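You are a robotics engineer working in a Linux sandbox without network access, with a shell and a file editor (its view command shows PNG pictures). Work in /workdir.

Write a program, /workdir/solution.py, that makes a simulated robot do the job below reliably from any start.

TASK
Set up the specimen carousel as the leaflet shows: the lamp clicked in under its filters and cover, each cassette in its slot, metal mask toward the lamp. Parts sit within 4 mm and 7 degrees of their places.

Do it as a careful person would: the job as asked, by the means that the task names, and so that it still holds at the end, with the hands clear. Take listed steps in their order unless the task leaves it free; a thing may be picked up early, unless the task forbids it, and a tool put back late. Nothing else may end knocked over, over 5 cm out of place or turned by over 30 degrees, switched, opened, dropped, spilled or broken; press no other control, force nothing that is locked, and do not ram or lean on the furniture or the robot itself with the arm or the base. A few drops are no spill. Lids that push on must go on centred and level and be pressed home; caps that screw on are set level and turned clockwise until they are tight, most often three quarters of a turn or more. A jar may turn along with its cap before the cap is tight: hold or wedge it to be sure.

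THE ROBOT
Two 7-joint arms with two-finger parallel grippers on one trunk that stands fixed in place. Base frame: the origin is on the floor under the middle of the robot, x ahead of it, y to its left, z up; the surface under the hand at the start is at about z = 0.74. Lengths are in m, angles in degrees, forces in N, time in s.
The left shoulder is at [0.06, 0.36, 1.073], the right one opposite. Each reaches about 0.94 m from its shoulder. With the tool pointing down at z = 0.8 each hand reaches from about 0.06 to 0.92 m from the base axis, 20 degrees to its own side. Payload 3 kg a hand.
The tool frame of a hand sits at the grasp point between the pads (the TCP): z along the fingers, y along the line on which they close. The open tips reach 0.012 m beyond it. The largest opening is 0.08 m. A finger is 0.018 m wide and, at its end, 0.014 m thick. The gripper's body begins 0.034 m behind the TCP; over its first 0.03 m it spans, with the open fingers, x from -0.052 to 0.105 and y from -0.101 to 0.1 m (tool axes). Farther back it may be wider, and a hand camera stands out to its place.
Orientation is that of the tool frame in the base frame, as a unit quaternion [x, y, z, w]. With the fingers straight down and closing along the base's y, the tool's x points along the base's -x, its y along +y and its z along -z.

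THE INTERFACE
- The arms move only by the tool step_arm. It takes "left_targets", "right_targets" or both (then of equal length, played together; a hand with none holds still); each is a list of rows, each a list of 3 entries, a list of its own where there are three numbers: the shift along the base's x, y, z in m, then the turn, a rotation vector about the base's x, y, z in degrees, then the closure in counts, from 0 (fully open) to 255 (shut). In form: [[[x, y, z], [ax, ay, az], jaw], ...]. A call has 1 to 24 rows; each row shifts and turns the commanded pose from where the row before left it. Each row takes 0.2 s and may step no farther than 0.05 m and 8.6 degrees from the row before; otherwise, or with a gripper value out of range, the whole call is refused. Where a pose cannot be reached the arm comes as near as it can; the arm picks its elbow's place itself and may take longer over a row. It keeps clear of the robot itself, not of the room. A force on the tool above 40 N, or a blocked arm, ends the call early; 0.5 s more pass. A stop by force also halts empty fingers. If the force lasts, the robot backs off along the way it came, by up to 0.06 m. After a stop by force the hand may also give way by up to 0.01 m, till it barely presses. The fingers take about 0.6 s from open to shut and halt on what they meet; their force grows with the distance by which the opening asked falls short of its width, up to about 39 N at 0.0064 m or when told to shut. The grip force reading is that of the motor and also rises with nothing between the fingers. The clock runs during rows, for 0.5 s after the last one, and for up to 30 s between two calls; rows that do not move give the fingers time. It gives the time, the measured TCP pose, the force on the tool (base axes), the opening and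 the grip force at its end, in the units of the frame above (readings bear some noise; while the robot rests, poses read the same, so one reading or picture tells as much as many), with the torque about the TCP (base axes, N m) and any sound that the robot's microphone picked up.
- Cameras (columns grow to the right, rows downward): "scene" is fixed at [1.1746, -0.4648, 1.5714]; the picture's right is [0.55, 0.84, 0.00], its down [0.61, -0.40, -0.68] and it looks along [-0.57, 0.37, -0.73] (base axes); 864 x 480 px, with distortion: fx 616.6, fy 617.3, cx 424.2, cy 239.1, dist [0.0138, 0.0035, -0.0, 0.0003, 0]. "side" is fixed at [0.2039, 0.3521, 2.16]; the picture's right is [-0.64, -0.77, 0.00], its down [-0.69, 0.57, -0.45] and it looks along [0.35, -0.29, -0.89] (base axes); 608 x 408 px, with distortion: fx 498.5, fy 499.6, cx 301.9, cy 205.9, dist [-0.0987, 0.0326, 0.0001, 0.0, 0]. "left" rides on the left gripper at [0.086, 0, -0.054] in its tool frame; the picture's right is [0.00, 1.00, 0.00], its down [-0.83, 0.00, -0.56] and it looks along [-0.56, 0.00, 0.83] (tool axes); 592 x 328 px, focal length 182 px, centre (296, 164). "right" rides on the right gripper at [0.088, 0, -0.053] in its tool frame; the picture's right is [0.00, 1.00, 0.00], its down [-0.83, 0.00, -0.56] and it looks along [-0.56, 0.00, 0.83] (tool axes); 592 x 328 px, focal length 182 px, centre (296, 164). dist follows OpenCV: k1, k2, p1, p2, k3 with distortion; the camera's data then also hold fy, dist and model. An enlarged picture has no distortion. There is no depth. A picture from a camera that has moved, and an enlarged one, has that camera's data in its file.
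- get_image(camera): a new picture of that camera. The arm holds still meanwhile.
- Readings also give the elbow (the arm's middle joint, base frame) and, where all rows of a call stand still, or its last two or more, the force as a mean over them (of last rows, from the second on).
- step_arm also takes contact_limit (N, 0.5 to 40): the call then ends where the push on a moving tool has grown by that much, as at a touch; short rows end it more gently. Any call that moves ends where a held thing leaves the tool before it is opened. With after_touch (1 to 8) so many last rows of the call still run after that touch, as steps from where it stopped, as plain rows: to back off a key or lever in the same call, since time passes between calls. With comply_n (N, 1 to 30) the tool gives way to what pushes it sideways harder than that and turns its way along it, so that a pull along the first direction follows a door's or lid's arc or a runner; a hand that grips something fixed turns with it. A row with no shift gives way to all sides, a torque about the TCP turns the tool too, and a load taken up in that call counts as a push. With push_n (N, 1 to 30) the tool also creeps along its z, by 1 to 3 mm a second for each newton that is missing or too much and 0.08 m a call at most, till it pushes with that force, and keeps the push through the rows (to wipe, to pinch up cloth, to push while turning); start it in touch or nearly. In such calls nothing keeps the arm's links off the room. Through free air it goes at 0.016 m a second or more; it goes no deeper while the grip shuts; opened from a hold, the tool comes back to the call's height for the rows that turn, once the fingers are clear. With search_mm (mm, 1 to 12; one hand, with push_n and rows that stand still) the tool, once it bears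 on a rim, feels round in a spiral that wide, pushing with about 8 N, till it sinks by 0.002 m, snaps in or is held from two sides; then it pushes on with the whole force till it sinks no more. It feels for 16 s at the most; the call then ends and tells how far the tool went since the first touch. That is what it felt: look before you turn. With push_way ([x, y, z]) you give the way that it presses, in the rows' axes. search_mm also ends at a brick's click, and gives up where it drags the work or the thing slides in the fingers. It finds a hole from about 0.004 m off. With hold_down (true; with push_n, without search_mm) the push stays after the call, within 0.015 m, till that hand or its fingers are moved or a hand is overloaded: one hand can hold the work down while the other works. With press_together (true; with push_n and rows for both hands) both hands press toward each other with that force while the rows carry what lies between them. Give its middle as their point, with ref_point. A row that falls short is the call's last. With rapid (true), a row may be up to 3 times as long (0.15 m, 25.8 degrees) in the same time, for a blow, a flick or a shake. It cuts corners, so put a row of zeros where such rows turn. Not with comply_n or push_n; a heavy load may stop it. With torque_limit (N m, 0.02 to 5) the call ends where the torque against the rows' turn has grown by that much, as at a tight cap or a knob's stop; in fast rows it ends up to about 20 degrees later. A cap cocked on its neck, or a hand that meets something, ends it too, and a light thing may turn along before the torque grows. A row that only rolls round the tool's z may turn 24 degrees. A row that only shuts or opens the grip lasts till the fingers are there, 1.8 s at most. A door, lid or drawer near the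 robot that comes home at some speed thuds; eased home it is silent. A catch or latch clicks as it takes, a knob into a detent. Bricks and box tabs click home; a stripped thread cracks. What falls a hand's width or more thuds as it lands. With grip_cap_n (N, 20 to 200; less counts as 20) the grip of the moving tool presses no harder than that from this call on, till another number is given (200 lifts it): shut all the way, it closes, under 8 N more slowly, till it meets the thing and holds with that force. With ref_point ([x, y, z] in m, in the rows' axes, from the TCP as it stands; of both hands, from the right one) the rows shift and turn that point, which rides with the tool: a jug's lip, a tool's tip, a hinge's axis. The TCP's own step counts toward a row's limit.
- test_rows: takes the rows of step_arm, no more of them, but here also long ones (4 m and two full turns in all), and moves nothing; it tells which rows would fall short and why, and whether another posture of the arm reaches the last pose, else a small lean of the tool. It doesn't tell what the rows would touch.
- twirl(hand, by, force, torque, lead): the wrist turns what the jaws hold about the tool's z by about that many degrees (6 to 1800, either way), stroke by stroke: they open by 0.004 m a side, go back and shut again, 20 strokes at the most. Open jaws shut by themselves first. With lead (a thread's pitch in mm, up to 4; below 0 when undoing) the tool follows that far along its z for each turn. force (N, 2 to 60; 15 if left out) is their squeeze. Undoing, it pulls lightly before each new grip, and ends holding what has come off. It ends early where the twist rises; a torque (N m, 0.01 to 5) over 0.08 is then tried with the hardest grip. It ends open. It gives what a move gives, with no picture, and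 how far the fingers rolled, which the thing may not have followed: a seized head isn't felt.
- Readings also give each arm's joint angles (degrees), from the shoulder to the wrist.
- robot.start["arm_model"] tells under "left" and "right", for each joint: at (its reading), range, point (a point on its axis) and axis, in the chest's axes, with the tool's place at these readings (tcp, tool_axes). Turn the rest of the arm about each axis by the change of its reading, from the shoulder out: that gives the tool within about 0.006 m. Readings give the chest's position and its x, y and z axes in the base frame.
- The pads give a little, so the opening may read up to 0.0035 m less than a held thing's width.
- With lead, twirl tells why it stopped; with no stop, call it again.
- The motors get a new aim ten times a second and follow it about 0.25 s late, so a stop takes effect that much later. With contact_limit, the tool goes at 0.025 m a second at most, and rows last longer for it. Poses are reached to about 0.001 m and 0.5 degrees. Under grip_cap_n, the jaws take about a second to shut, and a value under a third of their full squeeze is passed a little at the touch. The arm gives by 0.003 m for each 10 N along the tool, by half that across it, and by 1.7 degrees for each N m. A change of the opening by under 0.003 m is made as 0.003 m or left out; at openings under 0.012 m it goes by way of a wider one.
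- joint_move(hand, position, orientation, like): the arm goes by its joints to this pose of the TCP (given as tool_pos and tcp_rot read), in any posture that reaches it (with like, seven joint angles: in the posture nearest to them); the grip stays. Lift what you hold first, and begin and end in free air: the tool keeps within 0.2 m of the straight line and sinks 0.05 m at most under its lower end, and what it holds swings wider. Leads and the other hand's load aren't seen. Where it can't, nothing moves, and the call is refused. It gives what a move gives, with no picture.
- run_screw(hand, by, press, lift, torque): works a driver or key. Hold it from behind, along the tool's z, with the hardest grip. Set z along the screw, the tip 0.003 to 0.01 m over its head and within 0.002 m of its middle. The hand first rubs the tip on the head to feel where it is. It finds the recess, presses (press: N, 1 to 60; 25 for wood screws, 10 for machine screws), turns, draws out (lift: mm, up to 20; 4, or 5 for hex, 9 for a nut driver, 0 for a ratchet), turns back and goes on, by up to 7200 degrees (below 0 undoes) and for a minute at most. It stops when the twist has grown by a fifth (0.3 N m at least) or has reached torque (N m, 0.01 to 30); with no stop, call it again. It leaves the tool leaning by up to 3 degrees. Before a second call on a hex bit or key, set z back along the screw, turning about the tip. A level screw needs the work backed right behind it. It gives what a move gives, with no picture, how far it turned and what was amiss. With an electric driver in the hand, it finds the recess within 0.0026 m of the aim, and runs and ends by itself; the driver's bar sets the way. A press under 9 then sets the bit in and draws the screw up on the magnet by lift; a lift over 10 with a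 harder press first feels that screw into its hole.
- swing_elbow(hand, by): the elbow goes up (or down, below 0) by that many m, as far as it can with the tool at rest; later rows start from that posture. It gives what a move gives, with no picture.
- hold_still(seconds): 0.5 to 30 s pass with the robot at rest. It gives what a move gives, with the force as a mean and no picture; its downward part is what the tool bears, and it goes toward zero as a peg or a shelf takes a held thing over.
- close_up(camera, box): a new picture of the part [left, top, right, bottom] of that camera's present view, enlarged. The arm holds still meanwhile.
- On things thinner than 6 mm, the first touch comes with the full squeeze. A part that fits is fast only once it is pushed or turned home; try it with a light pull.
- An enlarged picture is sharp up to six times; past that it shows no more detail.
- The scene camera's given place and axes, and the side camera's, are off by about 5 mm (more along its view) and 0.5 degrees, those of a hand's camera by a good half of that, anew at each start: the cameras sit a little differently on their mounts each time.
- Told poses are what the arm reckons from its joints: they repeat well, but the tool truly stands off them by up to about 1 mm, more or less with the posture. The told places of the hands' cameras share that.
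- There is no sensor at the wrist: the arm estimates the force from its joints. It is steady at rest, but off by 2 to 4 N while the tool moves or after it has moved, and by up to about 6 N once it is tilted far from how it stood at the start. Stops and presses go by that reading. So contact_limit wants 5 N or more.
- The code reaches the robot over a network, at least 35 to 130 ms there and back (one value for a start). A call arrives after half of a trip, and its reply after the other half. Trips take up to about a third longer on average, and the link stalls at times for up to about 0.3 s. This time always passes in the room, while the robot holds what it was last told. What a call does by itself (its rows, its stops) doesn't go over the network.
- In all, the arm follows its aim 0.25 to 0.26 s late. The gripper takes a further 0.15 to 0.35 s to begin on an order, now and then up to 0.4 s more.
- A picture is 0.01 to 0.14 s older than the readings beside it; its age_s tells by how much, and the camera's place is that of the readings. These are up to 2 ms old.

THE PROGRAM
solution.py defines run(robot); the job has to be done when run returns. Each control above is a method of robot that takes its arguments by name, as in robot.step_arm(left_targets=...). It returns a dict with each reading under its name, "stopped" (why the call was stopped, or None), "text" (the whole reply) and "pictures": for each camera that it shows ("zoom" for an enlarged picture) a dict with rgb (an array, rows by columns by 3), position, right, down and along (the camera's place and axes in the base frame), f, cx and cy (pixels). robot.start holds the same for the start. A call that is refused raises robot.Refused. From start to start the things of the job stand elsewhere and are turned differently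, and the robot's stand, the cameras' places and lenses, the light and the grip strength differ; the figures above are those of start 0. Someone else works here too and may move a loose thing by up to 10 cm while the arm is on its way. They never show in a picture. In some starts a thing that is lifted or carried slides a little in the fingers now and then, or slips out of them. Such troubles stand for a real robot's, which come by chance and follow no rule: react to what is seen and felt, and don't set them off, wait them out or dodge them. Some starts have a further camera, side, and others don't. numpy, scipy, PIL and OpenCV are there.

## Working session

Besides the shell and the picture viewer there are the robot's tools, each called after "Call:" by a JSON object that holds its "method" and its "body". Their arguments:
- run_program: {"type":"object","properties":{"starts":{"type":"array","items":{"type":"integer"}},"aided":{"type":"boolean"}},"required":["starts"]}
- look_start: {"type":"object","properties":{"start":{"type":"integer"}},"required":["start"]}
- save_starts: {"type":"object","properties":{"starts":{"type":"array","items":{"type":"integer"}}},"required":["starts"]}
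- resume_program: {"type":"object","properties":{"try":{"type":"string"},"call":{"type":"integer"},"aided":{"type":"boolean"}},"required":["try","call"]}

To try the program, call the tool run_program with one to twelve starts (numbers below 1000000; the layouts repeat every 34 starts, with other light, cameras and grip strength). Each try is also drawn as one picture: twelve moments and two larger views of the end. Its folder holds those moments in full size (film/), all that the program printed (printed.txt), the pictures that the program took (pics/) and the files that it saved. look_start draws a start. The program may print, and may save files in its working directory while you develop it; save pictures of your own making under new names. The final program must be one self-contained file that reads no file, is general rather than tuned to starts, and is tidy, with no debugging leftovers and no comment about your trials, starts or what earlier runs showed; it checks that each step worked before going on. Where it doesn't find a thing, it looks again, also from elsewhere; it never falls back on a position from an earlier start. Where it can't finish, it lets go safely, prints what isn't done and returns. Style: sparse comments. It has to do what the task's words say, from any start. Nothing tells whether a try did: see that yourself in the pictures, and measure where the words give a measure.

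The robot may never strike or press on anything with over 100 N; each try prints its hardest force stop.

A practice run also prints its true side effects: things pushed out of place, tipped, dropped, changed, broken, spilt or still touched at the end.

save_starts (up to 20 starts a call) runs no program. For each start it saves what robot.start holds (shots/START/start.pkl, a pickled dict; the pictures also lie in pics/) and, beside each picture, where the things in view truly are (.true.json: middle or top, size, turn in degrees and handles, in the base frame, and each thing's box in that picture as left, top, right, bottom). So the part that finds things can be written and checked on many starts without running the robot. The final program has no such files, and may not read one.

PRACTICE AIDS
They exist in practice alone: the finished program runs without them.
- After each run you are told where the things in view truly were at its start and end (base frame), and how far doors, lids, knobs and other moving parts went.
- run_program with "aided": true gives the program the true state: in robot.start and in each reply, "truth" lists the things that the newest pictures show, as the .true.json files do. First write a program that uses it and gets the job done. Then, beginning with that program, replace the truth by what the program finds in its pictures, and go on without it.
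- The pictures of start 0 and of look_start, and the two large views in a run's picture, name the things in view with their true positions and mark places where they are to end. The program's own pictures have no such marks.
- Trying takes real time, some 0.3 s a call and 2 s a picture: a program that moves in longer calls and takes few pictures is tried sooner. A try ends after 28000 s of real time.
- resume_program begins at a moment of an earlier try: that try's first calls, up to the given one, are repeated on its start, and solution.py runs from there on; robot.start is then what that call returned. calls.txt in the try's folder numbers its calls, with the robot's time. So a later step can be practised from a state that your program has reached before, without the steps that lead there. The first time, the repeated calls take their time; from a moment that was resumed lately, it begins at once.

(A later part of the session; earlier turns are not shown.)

```bash
cd /workdir && cat src/e_vision.py src/f_plan.py
```

```text
# ---------------------------------------------------------------- finding and measuring

COVERED = 150
AREA = np.array([[0.28, -0.72], [1.02, 0.72]])


class Judge:
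    """Scores poses of a shape by how its spots land on their paints. A spot that may be covered neither fits nor
    misses, but the telling paint has to show where no known thing and no large patch of it explains it."""

    def __init__(self, shape, views, known):
        self.views = views
        groups = shape.groups + [[("", *row[1:]) for row in shape.telling]]
        rows = [(g, *row) for g, group in enumerate(groups) for row in group]
        names = sorted({row[1] for row in rows})
        self.points, self.normals = (np.float32(np.concatenate([row[k] for row in rows])) for k in (2, 3))
        group, layer, weight = np.concatenate(
            [[(g, names.index(paint), w)] * len(points) for g, paint, points, _, w in rows]).T
        self.layer = layer.astype(np.int32)
        self.weights = np.float32((group[:, None] == np.arange(len(groups))) * weight[:, None])
        self.powers = np.r_[np.full(len(shape.groups), 1 / len(shape.groups)), 0.3]
        self.maps = []
        for view in views:
            covered = view.cover(join(view.blockers, *[part.boxes[part.shape.underlay:] for part in known]))
            floor = np.uint8(COVERED * np.maximum(covered, view.paint_map("teal") / 255 * ("teal" not in names)))
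            layers = []
            for name in names:
                paint = name or shape.telling[0][0]
                layer = np.maximum(view.paint_map(paint), floor * bool(name))
                if paint in PAINT:
                    taken = view.cover(join(view.blockers, *[part.pose @ boxes for part in known for other, boxes
                                                             in part.shape.painted if ALIKE[other, PAINT[paint]]]))
                    if not name and paint in ("black", "ink", "teal", "metal"):
                        taken |= cv2.dilate(cv2.blur(layer, (121, 121)), np.ones((61, 61))) > 170
                        taken = cv2.dilate(np.uint8(taken), np.ones((5, 5))) > 0 if paint == "metal" else taken
                    layer[taken] = np.minimum(layer[taken], COVERED if name else 30)
                layers.append(layer)
            self.maps.append(np.array(layers))

    def __call__(self, poses, only=None):
        hits = np.zeros((len(poses), self.weights.shape[1]), np.float32)
        seen = hits + 0.15 * self.weights.sum(0)
        for view, maps in zip(self.views, self.maps):
            if only not in (None, view):
                continue
            T = np.float32(inverse(view.pose) @ poses)
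            x, y, z = (T[:, k, :3] @ self.points.T + T[:, k, 3:] for k in range(3))
            eye = inverse(T)[:, :3, 3].astype(np.float32)
            facing = unit(eye) @ self.normals.T + np.float32(size(self.normals) == 0)
            centre, f = np.float32((view.centre + 0.5) * view.shrink), np.float32(view.f * view.shrink)
            z = f / np.maximum(z, 0.01)
            u, v = (x * z + centre[0]).astype(np.int32), (y * z + centre[1]).astype(np.int32)
            _, height, width = maps.shape
            weight = np.clip(2.5 * facing - 0.25, 0, 1) * ((u > 0) & (u < width) & (v > 0) & (v < height))
            found = maps.take((self.layer * height + v) * width + u, mode="clip")
            hits += (found * weight) @ self.weights / 255
            seen += weight @ self.weights
        return np.prod((hits / seen + 0.05) ** self.powers, axis=1)


def guesses(shape, view, found, area, count):
    """Poses at rest that put a spot of the shape's telling paint on a pixel of that paint."""
    rows, columns = np.nonzero(found > COVERED)
    rays = view.rays((np.c_[columns, rows] + 0.5) / view.shrink - 0.5)
    ground = view.eye + rays * (TABLE + 0.03 - view.eye[2]) / np.minimum(rays[:, 2:], -1e-3)
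    chance = ((ground[:, :2] > area[0]) & (ground[:, :2] < area[1])).all(1) * 1.0
    if not chance.any():
        return join()
    chance /= cv2.blur(found, (31, 31))[rows, columns] + 30.0
    chance *= cv2.blur(view.paint_map("metal"), (31, 31))[rows, columns] + 10.0
    rays = rays[RANDOM.choice(len(rays), count, p=chance / chance.sum())]
    kinds = RANDOM.choice(len(shape.rests), count, p=[rest[0] for rest in shape.rests])
    tilt, spread, low, high = np.array([(t, s, *h) for _, t, s, h in shape.rests], float)[kinds].T
    roll = 180 * RANDOM.integers(2, size=count) + 1.5 * spread * RANDOM.normal(size=count)
    poses = turn(Z, 360 * RANDOM.random(count)) @ turn(Y, tilt + spread * RANDOM.normal(size=count)) @ turn(Z, roll)
    points = np.concatenate([row[1] for row in shape.telling])
    lever = (poses[:, :3, :3] @ (points[RANDOM.integers(len(points), size=count)] - shape.middle)[..., None])[..., 0]
    height = TABLE + RANDOM.uniform(low, high) * MM + lever[:, 2]
    middle = view.eye + rays * ((height - view.eye[2]) / rays[:, 2])[:, None] - lever
    poses[:, :3, 3] = middle - poses[:, :3, :3] @ shape.middle
    return poses


def distinct(shape, poses, scores, count, gap=0.012, crowd=99):
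    """The best poses, leaving out those close to a better one, and with no more than `crowd` in any one place."""
    marks = apply(poses, shape.middle + [(0, 0, shape.height / 2), (0, 0, -shape.height / 2), (0.01, 0, 0)])
    order, kept = np.argsort(-scores)[:6000], []
    company = np.zeros(len(poses))
    while len(order) and len(kept) < count:
        kept.append(order[0])
        away = size(marks[order] - marks[order[0]])
        company[order] += away[:, 2] < 0.05
        order = order[(away[:, :3 - shape.is_round].max(1) > gap) & (company[order] < crowd)]
    return poses[kept], scores[kept]


def climb(shape, judge, poses, steps, tries=20):
    """Improves each pose by random steps of the given sizes (m)."""
    freedom = np.minimum(shape.leeway / FREE, 1) * [1, 1, 0.7, 1.5, 1.5, 1] / ([1] * 3 + [shape.radius] * 3)
    for step in steps:
        moves = RANDOM.normal(size=(len(poses), tries, 6)) * freedom * step
        moves *= RANDOM.random(moves.shape) < 0.6
        moves[:, 0] = 0
        middles = pose(apply(poses, shape.middle[None]))
        trials = middles @ twist(moves) @ inverse(middles) @ poses[:, None]
        if not shape.upright:
            trials[:, 1:4] = poses[:, None] @ shape.flips[1:]
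            lowest = (trials[..., 2, :3] @ shape.corners.T).min(-1) + trials[..., 2, 3]
            trials[..., 2, 3] += np.maximum(0, TABLE - 3 * MM - lowest)
        scores = judge(trials.reshape(-1, 4, 4)).reshape(-1, tries)
        poses = trials[np.arange(len(poses)), scores.argmax(1)]
    return poses, scores.max(1)


def search(shape, judge, area, count, known):
    """The few likeliest poses of a shape among the known boxes."""
    poses = [join()]
    for view, maps in zip(judge.views, judge.maps):
        tried = guesses(shape, view, maps[0], area, count)
        poses.append(tried[np.argsort(-judge(tried, view))[:count // 15]])
    poses = join(*poses)
    if not shape.upright:
        poses = poses[clearance(pose(apply(poses, shape.middle[None])) @ box(1, 1, 1), known) > -0.012]
    if not len(poses):
        return poses
    kept = 6 + count // 5000
    poses, _ = distinct(shape, poses, judge(poses), 9 * kept, crowd=25)
    poses, _ = distinct(shape, *climb(shape, judge, poses, np.array([8, 6, 5, 4, 4, 3]) * MM), 2 * kept, crowd=6)
    poses, scores = climb(shape, judge, poses, np.array([4, 3, 3, 2, 2, 1.5, 1, 1]) * MM, 40)
    poses, scores = distinct(shape, poses, scores, kept, crowd=3)
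    return poses[scores > 0.7 * scores[0]]


def outline(shape, at, view, known):
    """The points of a shape's edges that the view shows, the outward normals there, and their paints."""
    points, tangent, first, second = np.swapaxes(shape.edges, 0, 1)
    ray = apply(inverse(at), view.eye) - points
    a, b = (first * ray).sum(1), (second * ray).sum(1)
    keep = np.where(shape.crease, a > 0, a * b < 0)
    normal = unit(np.cross(tangent, ray))[keep]
    normal *= np.sign((normal * (first * ~shape.crease[:, None] + second)[keep]).sum(1))[:, None]
    points, normal, crease = apply(at, points[keep]), normal @ at[:3, :3].T, shape.crease[keep]
    shown = view.holds(view.project(points), 4)
    others = join(known, view.blockers)
    if shown.any():
        way = unit(points[shown].mean(0) - view.eye)
        off_ray = size(np.cross(others[:, :3, 3] - view.eye, way)) - np.linalg.norm(others[:, :3, :3], axis=(1, 2))
        others = others[off_ray < size(np.cross(points[shown] - view.eye, way)).max()]
        shown[shown] = ~(hidden(view.eye, (points + 0.3 * MM * normal)[shown], at @ shape.boxes) & ~crease[shown]
                         | hidden(view.eye, points[shown], others, 1.5 * MM))
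    return points[shown], normal[shown], shape.paints[keep][shown]


def edges_near(view, points, normals, paints, reach):
    """How far along each normal the picture has an edge of that paint, how good it is, and a pixel's size."""
    pixels = view.project(points)
    across = (view.project(points + 1e-4 * normals) - pixels) / 1e-4
    grain = np.maximum(1 / size(across), 0.15 * MM)
    half = int(np.ceil(max(reach / np.median(grain), 1.5) * 2))
    steps = np.arange(-half - 4, half + 5) / 2
    colours = view.colours(pixels[:, None] + (across * grain[:, None])[:, None] * steps[:, None])
    match = MATCH[paints[:, None], colour_codes(colours)]
    slope = size(colours[:, 4:] - colours[:, :-4])
    before, here, after = slope[:, 1:-3], slope[:, 2:-2], slope[:, 3:-1]
    inside = np.maximum(match[:, :-8], match[:, 1:-7])
    light = colours.min(2)
    likely = np.where(paints[:, None] == PAINT["white"], light[:, 2:-6] > light[:, 6:-2], inside * (1 - 0.6 * match[:, 8:]))
    good = ((here >= before) & (here > after)) * here ** 2 / (here ** 2 + 18 ** 2) * likely
    best = np.arange(len(points)), (good * np.exp(-(2 * steps[4:-4] / half) ** 2)).argmax(1)
    peak = 0.5 * (after[best] - before[best]) / np.maximum(2 * here[best] - before[best] - after[best], 1e-6)
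    return (steps[4:-4][best[1]] + np.clip(peak, -1, 1) / 2) * grain, good[best], grain


def rates(points, normals, frame):
    """How far the points move along their normals for a small twist in a frame."""
    normals = normals @ frame[:3, :3]
    return np.c_[normals, np.cross(apply(inverse(frame), points), normals)]


SLIDES = join([pose((x * MM, 0, z * MM)) @ turn(Y, pitch) for x in range(-15, 16, 3) for z in range(-9, 16, 3)
               for pitch in range(-39, 40, 3)])


class Fit:
    """A pose fitted to the edges in some views. Its prior is the given pose, give or take `leeway` in `frame`."""

    def __init__(self, shape, start, views, known, leeway=FREE, frame=None, reaches=(4, 3, 2, 1.2, 0.8), cameras=()):
        frame = pose(apply(start, shape.middle)) if frame is None else frame
        views = [view for view in views if view.holds(view.project(apply(start, shape.corners))).any()]
        slip = np.full(3 * len(views), (0.6 if len(views) > 1 else 0.01) * MM)
        stiffness = 1 / np.concatenate([leeway, slip] + [spread((3, 3, 6), 0.4)] * len(cameras)) ** 2
        x = np.concatenate([np.zeros(6), 0 * slip] + [untwist(camera.offset) for camera in cameras])
        self.pose = start
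        for reach in np.array(reaches) * MM:
            rows, misses, goods, grains = [np.zeros((0, len(x)))], [[]], [[]], [[]]
            for k, view in enumerate(views):
                points, normals, paints = outline(shape, self.pose, view, known)
                if len(points):
                    miss, good, grain = edges_near(view, points + x[6 + 3 * k:9 + 3 * k], normals, paints, reach)
                    rows.append(np.hstack([rates(points, normals, frame)] + [normals * (v is view) for v in views] + [
                        -rates(points, normals, view.pose) * (view.camera is camera) for camera in cameras]))
                    misses.append(miss), goods.append(good), grains.append(grain)
            J, miss, good, grain = map(np.concatenate, (rows, misses, goods, grains))
            step = np.zeros(len(x))
            for width in (1, 0.5, 0.3, 0.3):
                noise = grain + 0.3 * MM
                weight = good / noise ** 2 / (1 + ((miss - J @ step) / (width * reach + 0.3 * grain)) ** 2)
                information = J.T @ (J * weight[:, None]) + np.diag(stiffness)
                step = np.linalg.solve(information, J.T @ (weight * miss) - stiffness * x)
            x += step
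            self.pose = frame @ twist(x[:6]) @ inverse(frame) @ start
            for camera, offset in zip(cameras, x[6 + len(slip):].reshape(-1, 6)):
                camera.offset = twist(offset)
        self.count = len(miss)
        self.quality = (good * np.exp(-((miss - J @ step) / (0.35 * MM + 0.6 * grain)) ** 2)).sum() / (len(miss) + 15)
        self.slips = dict(zip(views, x[6:6 + len(slip)].reshape(-1, 3)))


class Finder:
    """Looks for a shape in some views, among known things. Each way gives the fit of most merit, or None."""

    def __init__(self, shape, views, known):
        self.shape, self.views = shape, views
        self.judge = Judge(shape, views, known)
        self.boxes = join(*[part.boxes for part in known])

    def best(self, poses, leeway, frame=None, rival=None):
        fits = [Fit(self.shape, start, self.views, self.boxes, leeway, frame) for start in poses]
        for fit in fits:
            sunk = TABLE - apply(fit.pose, self.shape.corners)[:, 2].min()
            crushed = -clearance((fit.pose @ self.shape.boxes)[None], self.boxes)[0]
            clashes = not self.shape.upright and max(sunk, crushed) > 6 * MM
            fit.score = self.judge(fit.pose[None])[0] * (0.7 if clashes else 1)
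            fit.merit = fit.score ** 2 * fit.quality * min(1, fit.quality / 0.3) ** 2
        if rival:
            fits = [rival] + [fit for fit in fits if fit.merit > 1.1 * rival.merit and fit.quality > rival.quality + 0.02]
        return max(fits, key=lambda fit: fit.merit, default=None)

    def along(self, fit, leeway):
        """Tries the shape slid along its axis and turned over, which long edges alone don't tell apart."""
        if not fit or not len(self.shape.variants):
            return fit
        slid = fit.pose @ self.shape.variants
        slid, _ = distinct(self.shape, slid, self.judge(slid), 4, 0.007)
        return self.best(climb(self.shape, self.judge, slid, [1.5 * MM] * 2)[0], leeway, rival=fit)

    def near(self, at):
        fit = self.best([at], np.minimum(NEARBY, self.shape.leeway))
        if fit.quality < 0.4 and fit.count:
            starts, _ = climb(self.shape, self.judge, join(at, at, at), np.array([4, 3, 2, 2, 1]) * MM, 30)
            fit = self.best(starts, self.shape.leeway, rival=fit)
        return fit

    def anywhere(self, area=AREA, count=8000, ghosts=(), hints=()):
        poses = search(self.shape, self.judge, area, count, self.boxes)
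        if len(hints):
            poses = join(poses, hints[np.argsort(-self.judge(hints))[:2]])
        poses = [at for at in poses if all(differ(at, ghost, 0.015, 20, self.shape.middle) for ghost in ghosts)]
        return self.along(self.best(poses, self.shape.leeway), self.shape.leeway)

    def in_hand(self, at, tool):
        pads = tool @ pose(5 * MM * Z)
        slid = pads @ SLIDES @ inverse(pads) @ at
        slid, _ = distinct(self.shape, slid, self.judge(slid), 3, 0.005)
        return self.best(slid, HELD, pads, rival=self.best([at], HELD, pads))


def possible(fit):
    return fit.score > 0.42 and fit.quality > 0.2 or fit.quality > 0.42


def likely(fit):
    return fit.score > 0.55 and fit.quality > 0.24


def certain(fit):
    return fit.score > 0.55 and fit.quality > 0.29 and fit.merit > 0.125


def borne_out(fit):
    """Whether a fit that began where the thing was expected shows it to be there."""
    return fit.quality > 0.25 and fit.score > 0.25 or fit.quality > 0.42


def around(point, reach):
    return point[:2] + [[-reach], [reach]]
# ---------------------------------------------------------------- planning

BACK = 0.08
ROOMS = {6 * MM: 0, 3.5 * MM: 0.6, 1.8 * MM: 1.8}
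HANDOVER, DETOUR = 1.5, 7
GRID = np.stack(np.meshgrid(np.arange(0.25, 1, 0.01), np.arange(-0.65, 0.655, 0.01), TABLE, indexing="ij"), -1)[:, :, 0]


def backed(tools, distance=BACK):
    return tools @ pose(-distance * Z)


def raised(poses, height):
    return pose(height * Z) @ poses


def follow(arm, stages, rigid, fixed, needed):
    """The postures through stages of tool poses, and each track's cost: infinite if out of reach or blocked."""
    postures, cost = [None], np.zeros(len(stages[0]))
    for tools in stages:
        q, reached = arm.chain.solve(tools, postures[-1])
        free = clearance(arm.boxes(q, rigid), fixed) > needed
        cost = np.maximum(cost, np.where(reached & free, arm.chain.strain(q), np.inf))
        postures.append(q)
    return np.stack(postures[1:], 1), cost


def travel(arm, q):
    return 0.25 * np.abs(q - arm.q).max(-1)


def crowding(tools, others, width):
    """The cost of two hands on one part, for each pair of a tool pose and one of the others."""
    hand = hand_boxes(width + 12 * MM)
    room = np.array([np.minimum(clearance(tools[:, None] @ hand, other @ PALM),
                                3 * clearance(tools[:, None] @ hand, other @ fingers(width)))
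                     for other in others]).reshape(len(others), len(tools)).T
    return np.where(room > 12 * MM, 2 * (1 - room / 0.03), np.inf)


def approachable(part, fixed, cloth):
    """The grips by which a hand gets at a part where it lies, with their costs and the room beside each finger."""
    found = part.shape.grips
    tilt = angle((part.pose @ found["tool"])[:, :3, 2], -Z)
    found, tilt = found[tilt < 48], tilt[tilt < 48]
    tools = part.pose @ found["tool"]

    def room_for(poses, boxes):
        return clearance(poses[:, None] @ boxes, fixed, 5 * MM) / MM

    hand = hand_boxes(found["width"].max(initial=0) + 8 * MM)
    way = np.minimum.reduce([room_for(tools, PALM)] + [room_for(poses, hand) for poses in (
        backed(tools, 0.03), backed(tools), raised(tools, 0.03), raised(tools, 0.07))])
    costs = np.full((len(ROOMS), len(found)), np.inf)
    for width, (k, (room, cost)) in itertools.product(np.unique(found["width"]), enumerate(ROOMS.items())):
        some = (found["width"] == width) & (way > 0) & (costs.min(0) > cost + 0.3)
        swept = fingers(width + 2 * room, room)
        tight = room_for(tools[some], swept)
        loose = np.minimum(way[some], room_for(backed(tools[some], 3 * MM), swept))
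        costs[k, some] = np.where((tight > -2.5) & (loose > -1.5),
                                  cost + np.maximum(0, 0.5 - tight) + 3 * (1 - loose / 5) ** 2, np.inf)
    found["cost"] += costs.min(0) + (tilt / 40) ** 2
    for missed in part.misses:
        found["cost"] += 3 * np.exp(-size((tools - missed)[:, :3, 3] / 0.012) ** 2)
    found["cost"] += (5 - clearance(tools[:, None] @ hand, cloth, 5 * MM) / MM) / 4
    free = np.isfinite(found["cost"])
    return found[free], np.array(list(ROOMS))[costs.argmin(0)][free]


def way_out(arm, fixed):
    """The shift that brings a part that was just taken hold of out from under things, so that it can be lifted."""
    part = arm.held
    ways = heading(azimuth(part.pose[:3, 2]) + np.arange(0, 360, 45))
    slides = np.concatenate([0 * ways[:1]] + [ways * d * MM for d in (12, 24, 36, 50)])
    rises, slides = np.repeat([3, 8, 14, 20], len(slides))[:, None] * MM * Z, np.tile(slides, (4, 1))
    path = np.stack([rises + share * slides for share in (0, 0.33, 0.67, 1)]
                    + [rises + slides + up * MM * Z for up in (4, 9, 15, 22, 30, 40)], 1)
    load = join(part.boxes, arm.tool @ hand_boxes(arm.opening))
    room = clearance(pose(path.reshape(-1, 1, 3)) @ load, fixed, MM).reshape(len(path), -1) / MM
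    best = (np.maximum(0, 0.5 - room).sum(1) + 60 * size(slides) + 100 * size(rises)).argmin()
    return rises[best], slides[best]


def covers(other, part):
    """Whether the other thing would be lifted along with the part."""
    lifted = raised(part.pose, np.array([[4], [8], [14], [22], [35], [50]]) * MM)[:, None] @ part.shape.boxes
    return clearance(lifted, other.boxes).min() < -2.5 * MM and other.middle[2] > part.middle[2] - 8 * MM


def seat_tracks(arm, part, holds, place, fixed):
    """For each way to hold a part: how it is best turned at its place, the postures from there up, and the cost."""
    turns = part.shape.turns
    tools = join(place @ turns @ holds[:, None])
    heights = np.arange(0.045, 0.2, 0.005)
    clear = clearance(raised(place, heights[:, None])[:, None] @ part.shape.boxes, fixed) > 0.022
    width = part.shape.grips["width"][0]
    postures, cost = follow(arm, [tools, raised(tools, heights[clear.argmax()])], hand_boxes(width + 9 * MM), fixed, MM)
    if not part.shape.is_round:
        cost += 3 * (tools[:, :3, 0] @ place[:3, 0] > 0)
    cost = (cost + 0.3 * travel(arm, postures[:, -1])).reshape(len(holds), len(turns))
    best = cost.argmin(1)
    return turns[best], postures[np.arange(len(holds)) * len(turns) + best], cost.min(1)


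def meeting(giver, takes, fixed):
    """Where the other hand can take a held part by one of these grips: the grip and both arms' postures; or None."""
    taker, held = giver.other, inverse(giver.grip)
    costs = takes["cost"] + crowding(held[None], takes["tool"], giver.width)[0]
    x, y, z, swing, tilt = np.array(list(itertools.product(
        (0.36, 0.42, 0.48), (-0.12, 0, 0.12), (0.88, 0.93, 1, 1.07), range(-60, 61, 30), (-25, 0, 25)))).T
    odd = (np.abs(x - 0.42) + np.abs(y)) * 4 + (z - 0.88) * 8 + (swing / 60) ** 2 + (tilt / 35) ** 2
    spots = pose(np.c_[x, y, z]) @ turn(Z, swing - 90 * giver.side) @ turn(Y, tilt)
    load = join(hand_boxes(giver.width), giver.grip @ giver.held.shape.boxes)
    for k in [k for k in np.argsort(costs)[:6] if np.isfinite(costs[k])]:
        take = takes["tool"][k]
        up = 0.01 * held[:3, 0] - held[:3, 2] - take[:3, 2]
        between = pose((held + take)[:3, 3] / 2, aligned(up, held[:3, 2] - take[:3, 2]))
        for some in np.split(np.argsort(odd), [100]):
            at = spots[some] @ inverse(between)
            gives, cost = follow(giver, [at @ held, backed(at @ held)], load, fixed, 0.02)
            gets, more = follow(taker, [at @ take, backed(at @ take)], hand_boxes(FULL_OPENING), fixed, 0.02)
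            cost += more + odd[some] + travel(giver, gives[:, 0]) + travel(taker, gets[:, 1])
            for n in np.argsort(cost)[:8]:
                limbs = [arm.chain.limbs(q[n, :1]) for arm, q in ((giver, gives), (taker, gets))]
                if np.isfinite(cost[n]) and clearance(limbs[0], limbs[1][0])[0] > 0.01:
                    return takes[k], gives[n], gets[n]
    return None


def resting_track(arm, spots, fixed):
    """Where a held part can be put down: the tool's pose there and the postures from there up; or None."""
    shape = arm.held.shape
    tools = join(turn(Z, np.arange(0, 360, 30))[:, None] @ shape.laid @ inverse(arm.grip))
    tools = tools[angle(tools[:, :3, 2], -Z) < 50]
    hand = hand_boxes(arm.width + 9 * MM)
    for some in np.array_split(spots, len(spots) // 6 + 1):
        at = join(pose(some)[:, None] @ tools)
        if not len(at):
            break
        at = raised(at, np.maximum(0, TABLE - apply(at, apply(hand[:6], CUBE).reshape(-1, 3))[..., 2].min(1))[:, None])
        postures, cost = follow(arm, [raised(at, 4 * MM), raised(at, BACK)], hand, fixed, 3 * MM)
        cost += travel(arm, postures[:, -1])
        if np.isfinite(cost.min()):
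            return at[cost.argmin()], postures[cost.argmin()]
    return None


def table_map(views):
    """Boxes for the cloth, and the points of the grid where the table isn't bare."""
    points = GRID.reshape(-1, 3)
    teal, grey, seen = np.zeros((3, len(points)))
    for view in views:
        pixels = view.project(points)
        shown = view.holds(pixels)
        u, v = np.int32(pixels[shown] * view.shrink).T
        shown[shown] = ~view.cover(view.blockers)[v, u]
        codes = colour_codes(view.colours(pixels[None])[0])
        teal += MATCH[PAINT["teal"], codes] * shown
        grey += MATCH[PAINT["metal"], codes] * shown
        seen += shown
    cloth = cv2.morphologyEx(np.uint8(teal > 0.4 * seen).reshape(GRID.shape[:2]), cv2.MORPH_OPEN, np.ones((5, 5)))
    strips = []
    for row, covered in zip(GRID / MM, cloth):
        for first, after in np.flatnonzero(np.diff(np.r_[0, covered, 0])).reshape(-1, 2):
            strips.append(pose(row[0] * (MM, 0, MM)) @ box(5, (row[first, 1] - 5, row[after - 1, 1] + 5), (14, 40)))
    return join(*strips), points[grey <= 0.5 * seen]
```

```bash
cd /workdir && sed -n 1,300p src/g_job.py
```

```text
# ---------------------------------------------------------------- the job

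# the leaflet: the cassettes counterclockwise from the red pointer, and the order in which they go in
RING = ("black", "red", "green", "yellow", "purple", "orange", "blue", "pink", "teal")
ORDER = ("green", "red", "black", "orange", "purple", "yellow", "teal", "pink", "blue")
TRIES = 8


def blanket(height):
    return box((300, 1400), 1200, (0, height / MM))


class Job:
    def __init__(self, robot):
        self.arms = left, right = [Arm(robot, name) for name in ("left", "right")]
        left.other, right.other = right, left
        self.carousel = Part("carousel", carousel_shape())
        self.leaflet = Part("leaflet", leaflet_shape())
        self.rack = Part("rack", rack_shape())
        self.tower = [Part("lamp", lamp_shape(), pose(44 * MM * Z), 14, push=20),
                      Part("narrow filter", filter_shape("amber", 16.4, 95), pose(42 * MM * Z), 16),
                      Part("wide filter", filter_shape("sky", 25.5, 113), pose(34 * MM * Z), 9),
                      Part("cover", cover_shape(), pose(139 * MM * Z), 8)]
        self.cassettes = [Part(colour + " cassette", cassette_shape(colour),
                               SLOTS[RING.index(colour)] @ pose(34 * MM * Z) @ turn(Z, 180), 16) for colour in ORDER]
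        self.parts = self.tower + self.cassettes
        self.things = [self.carousel, self.leaflet, self.rack] + self.parts
        self.cloth, self.clutter = join(), np.zeros((0, 3))
        self.surveys = 0

    # ------------------------------------------------------------ getting about

    def loose(self, *but):
        held = [arm.held for arm in self.arms]
        return [part for part in self.parts if part.pose is not None and not part.seated and part not in [*held, *but]]

    def known(self, *but):
        return [thing for thing in self.things if thing.sure and thing not in but]

    def obstacles(self, *but):
        but = [arm.held for arm in self.arms] + list(but)
        return join(TABLE_TOP, *[thing.boxes for thing in self.things if thing not in but])

    def airspace(self):
        """What a hand keeps clear of on its way; it stays high until the tall things are found."""
        tall = self.carousel.sure and self.leaflet.pose is not None
        return join(self.obstacles(), blanket(TABLE + (0.04 if self.surveys and tall else 0.14 if tall else 0.28)))

    def go(self, arm, *postures, room=0.06):
        """Brings the arm to the last of the postures, with the other arm out of the way of them all."""
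        if not arm.other.held and clearance(arm.boxes(np.array(postures)), arm.other.boxes()[0], 1).min() < room:
            self.park(arm.other)
        for remedy in (lambda: arm.other.held or self.park(arm.other), lambda: arm.shift(0.05 * Z), lambda: None):
            if self.travel(arm, postures[-1]):
                return
            remedy()
        raise Trouble(f"no clear way for the {arm.name} arm")

    def travel(self, arm, q):
        if np.abs(q - arm.q).max() < 0.01:
            return True
        route = arm.route(q, join(self.airspace(), arm.other.boxes()))
        for posture in () if route is None else route:
            arm.swing_to(posture)
        return route is not None

    def park(self, arm):
        rest = np.r_[arm.rest[:6], np.clip(arm.q[6], -1.2, 1.2)]
        if not self.travel(arm, rest):
            arm.shift(0.05 * Z)
            self.travel(arm, rest)

    def withdraw(self):
        """After a mishap: opens the empty hands and draws them back from whatever they are near."""
        for arm in self.arms:
            try:
                if arm.shut and not arm.held:
                    arm.release()
                if clearance(arm.boxes(), join(self.airspace(), arm.other.boxes()))[0] < 0.015:
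                    arm.line(raised(arm.tool, 0.05) if arm.held else backed(arm.tool, 0.05), touch=15)
            except Trouble as trouble:
                print(trouble)

    # ------------------------------------------------------------ looking

    def in_the_way(self, arm):
        return join(arm.tool @ hand_boxes(arm.opening), arm.other.boxes(rigid=hand_boxes(arm.other.opening)))

    def look(self, arm, *points):
        return arm.camera.shoot(np.vstack(points), self.in_the_way(arm))

    def face(self, arm, point, towards, tilt, distance, lift=20):
        """Brings the camera to look at a point from above; whether that could be done."""
        along = heading(towards) * np.sin(np.radians(tilt)) - Z * np.cos(np.radians(tilt))
        axes = aligned(along, -heading(towards)) @ turn(Y, lift)[:3, :3]
        tool = pose(point - distance * along - axes @ arm.camera.mount[:3, 3], axes)
        postures, cost = follow(arm, [tool[None]], hand_boxes(arm.opening), self.airspace(), 0.015)
        try:
            if np.isfinite(cost[0]):
                self.go(arm, postures[0, 0])
        except Trouble as trouble:
            print(trouble)
            return False
        return np.isfinite(cost[0])

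    def ring(self, arm, centre, distance=0.46):
        """Pictures of the table from four sides; from other sides each time."""
        if not arm.other.held:
            self.park(arm.other)
        turned = (37 * self.surveys + 45) % 90 - 45
        centre = np.r_[min(centre[0], 0.68), centre[1], TABLE + 0.01]
        return [arm.camera.panorama(self.in_the_way(arm)) for towards in (80, 0, -90, -180)
                if self.face(arm, centre, (towards + turned) * arm.side, 24, distance)]

    def rings(self):
        return [view for arm in self.arms if not arm.held for view in self.ring(arm, (0.63, 0.23 * arm.side))]

    def set_carousel(self, at):
        self.carousel.place(pose(np.r_[at[:2, 3], TABLE]) @ turn(Z, azimuth(at[:3, 0])))
        for part in self.parts:
            if part.seated:
                part.place(self.carousel.pose @ part.seat)

    def calibrate(self, views):
        """Finds how the cameras truly sit on the hands, from near views of the carousel."""
        views = list(views)
        for arm in self.arms[::-1]:
            for towards, tilt in ((-150, 30), (-45, 40), (60, 30)):
                if self.face(arm, self.carousel.middle, towards * arm.side, tilt, 0.25):
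                    views.append(self.look(arm, self.carousel.middle + CUBE * (0.08, 0.08, 0.01)))
        self.set_carousel(Fit(self.carousel.shape, self.carousel.pose, views, join(), UPRIGHT,
                              reaches=(7, 5, 4, 3, 2, 1.2, 0.8), cameras=[arm.camera for arm in self.arms]).pose)

    def begin(self):
        for arm in self.arms:
            arm.shift(Z * max(0, TABLE + 0.34 - arm.tool[2, 3]))
        views = []
        for self.surveys in range(3):
            views += self.rings()
            for arm in self.arms:
                arm.camera.balance([view for view in views if view.camera is arm.camera])
            self.seek([self.carousel, self.leaflet], views)
            if self.carousel.sure and self.leaflet.sure:
                break
        self.surveys = 0
        if self.carousel.sure:
            self.calibrate(views)
            self.cloth, self.clutter = table_map(views)
            self.take_stock(views)

    def seek(self, things, views):
        """Searches the views for those of the things whose place isn't known; the clearest are settled first."""
        for count, good in ((8000, certain), (24000, certain), (24000, likely), (8000, possible)):
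            for thing in things:
                if thing is self.rack:
                    self.seek_rack(views, count)
                elif not thing.sure and (good is not possible or thing in self.parts):
                    fit = self.likeliest(thing, views, count, thing.ghosts if good is possible else ())
                    if fit and good(fit):
                        (self.set_carousel if thing is self.carousel else thing.place)(fit.pose)

    def likeliest(self, thing, views, count, ghosts):
        best = None
        for shape in thing.shape.guises:
            hints = join([] if thing.pose is None else thing.pose)
            if thing in self.cassettes and shape.upright and self.rack.sure:
                hints = join(hints, self.rack.pose @ RACK_STANDS)
            if not best or best.merit < 0.2:
                fit = Finder(shape, views, self.known()).anywhere(AREA, count, ghosts, hints)
                best = max(filter(None, (best, fit)), key=lambda fit: fit.merit, default=None)
        return best

    def seek_rack(self, views, count):
        """The rack is the blue tray among the cassettes."""
        middles = [part.middle for part in self.loose() if part in self.cassettes]
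        if middles and not self.rack.sure:
            middle = np.median(middles, 0) if self.rack.pose is None else self.rack.middle
            fit = Finder(self.rack.shape, views, self.known()).anywhere(around(middle, 0.2), count)
            if fit and fit.quality > 0.25:
                self.rack.place(fit.pose)

    def recheck(self, thing, views):
        """Follows a thing that may have shifted, if the views show it."""
        fit = Finder(thing.looks, views, self.known(thing)).near(thing.pose)
        if not borne_out(fit):
            thing.sure = thing.sure and fit.count < 120 * len(views) ** 0.5
        elif len(views) > 1 or thing.off(fit.pose, 2 * MM if thing is self.rack else 3 * MM, 4):
            thing.place(fit.pose)

    def take_stock(self, views):
        for thing in self.loose() + [self.rack]:
            if thing.sure:
                self.recheck(thing, views)
        held = [arm.held for arm in self.arms]
        order = [self.carousel] + self.cassettes[:-1] + self.tower + self.cassettes[-1:] + [self.rack]
        self.seek([thing for thing in order if thing not in held], views)
        self.surveys += 1

    def look_for(self, thing):
        """Looks round where a thing was last, then over the whole table."""
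        free = [arm for arm in self.arms if not arm.held]
        if thing.last_seen is not None:
            arm = max(free, key=lambda arm: arm.side * thing.last_seen[1])
            self.take_stock(self.ring(arm, thing.last_seen, 0.38))
        if not thing.sure:
            self.take_stock(self.rings())
        if not thing.sure:
            raise Trouble(f"the {thing.name} wasn't found")

    def sight(self, part, views):
        """Measures a part where it lies."""
        finder = Finder(part.looks, views, self.known(part))
        fit = finder.along(finder.near(part.pose), NEARBY)
        if not borne_out(fit):
            part.sure = False
            part.ghosts.append(part.pose)
            raise Trouble(f"the {part.name} isn't where it was")
        part.place(fit.pose)

    def sight_load(self, arm, *views):
        """Measures how the hand holds its part, from its own view or the given ones; whether that could be done."""
        part = arm.held
        views = views or [self.look(arm, apply(part.pose, part.shape.corners))]
        fit = Finder(part.shape, views, self.known(part)).in_hand(part.pose, arm.tool)
        if fit.quality > 0.2:
            part.place(pose(fit.slips.get(views[0], 0 * Z)) @ fit.pose)
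            arm.hold(part)
        return fit.quality > 0.2

    def confirm_load(self, arm, *views):
        if not self.sight_load(arm, *views):
            arm.check(arm.pause())
            arm.held.sure = False
            raise Trouble(f"the {arm.held.name} can't be made out in the {arm.name} hand")

    def sight_carousel(self, arm, view):
        """The carousel's pose as this view has it."""
        known = self.known(self.carousel, *[part for part in self.parts if part.seated])
        finder = Finder(self.carousel.shape, [view], self.known(self.carousel))
        fit = finder.best([self.carousel.pose], LEVEL)
        if fit.quality < 0.3:
            wide = arm.camera.panorama(self.in_the_way(arm))
            fit = Finder(self.carousel.shape, [wide], known).anywhere(around(self.carousel.middle, 0.22))
            self.carousel.sure = False
            if fit and likely(fit):
                self.set_carousel(fit.pose)
            raise Trouble("the carousel isn't where it was")
        self.set_carousel(fit.pose)
        return fit.pose

    # ------------------------------------------------------------ picking up

    def seating_grips(self, arm, part):
        found = part.shape.grips[part.shape.grips["seats"]]
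        found["cost"] += seat_tracks(arm, part, found["tool"], self.carousel.pose @ part.seat, self.obstacles(part))[2]
        return found

    def laying_grips(self, part):
        found = part.shape.grips
        found = found[angle((part.shape.laid[:, None] @ found["tool"])[..., :3, 2], -Z).min(0) < 35]
        return found[found["cost"] < found["cost"].min() + 1.2]

    def plan_pick(self, part, ends, fixed):
        """The best way to pick a part up, so that it gets into one of the arms' end grips:
        the cost, the arm, the grip, the room beside each finger and the postures; or None."""
        found, rooms = approachable(part, fixed, self.cloth)
        best = np.argsort(found["cost"] - 10 * found["seats"])[:250]
        found, rooms = found[best], rooms[best]
        plans = []
        for arm in self.arms if len(found) else ():
            own, others = ends[arm], ends[arm.other]
            others = others[np.argsort(others["cost"])[:12]]
            same = np.abs(found["tool"][:, None] - own["tool"]).max((2, 3)) < 1e-6
            direct = np.where(same, own["cost"], np.inf).min(1)
            passed = HANDOVER + (crowding(found["tool"], others["tool"], found["width"].max()) + others["cost"]).min(1)
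            cost = found["cost"] + np.minimum(DETOUR, np.minimum(direct, passed))
            tools = part.pose @ found["tool"]
            far = size(tools[:, :3, 3] - 0.207 * tools[:, :3, 2] - arm.chain.points[1]) > 0.85
            some = np.argsort(cost + 100 * far)[:80]
            postures, strain = follow(arm, [tools[some], backed(tools[some])], join(), fixed, 5 * MM)
            cost = cost[some] + strain + travel(arm, postures[:, -1])
            k = cost.argmin()
            plans.append((cost[k], arm, found[some[k]], rooms[some[k]], postures[k]))
        return min((plan for plan in plans if np.isfinite(plan[0])), key=lambda plan: plan[0], default=None)

    def blocker(self, part, ends, waiting):
        """A loose part that lies on this one or keeps the hands from it; or None."""
        others = self.loose(part, *waiting)
        on_top = [other for other in others if covers(other, part)]
        if on_top:
            return max(on_top, key=lambda other: other.middle[2])
        plan = self.plan_pick(part, ends, self.obstacles(part))
        if plan and plan[0] < 7:
            return None
        free = self.plan_pick(part, ends, self.obstacles(part, *others))
        if not free or plan and plan[0] < free[0] + 4:
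            return None
        tool = part.pose @ free[2]["tool"]
        hand = join(tool, backed(tool, 0.03), backed(tool))[:, None] @ hand_boxes(free[2]["width"] + 2 * free[3])
        return min(others, key=lambda other: clearance(hand, other.boxes).min())
```

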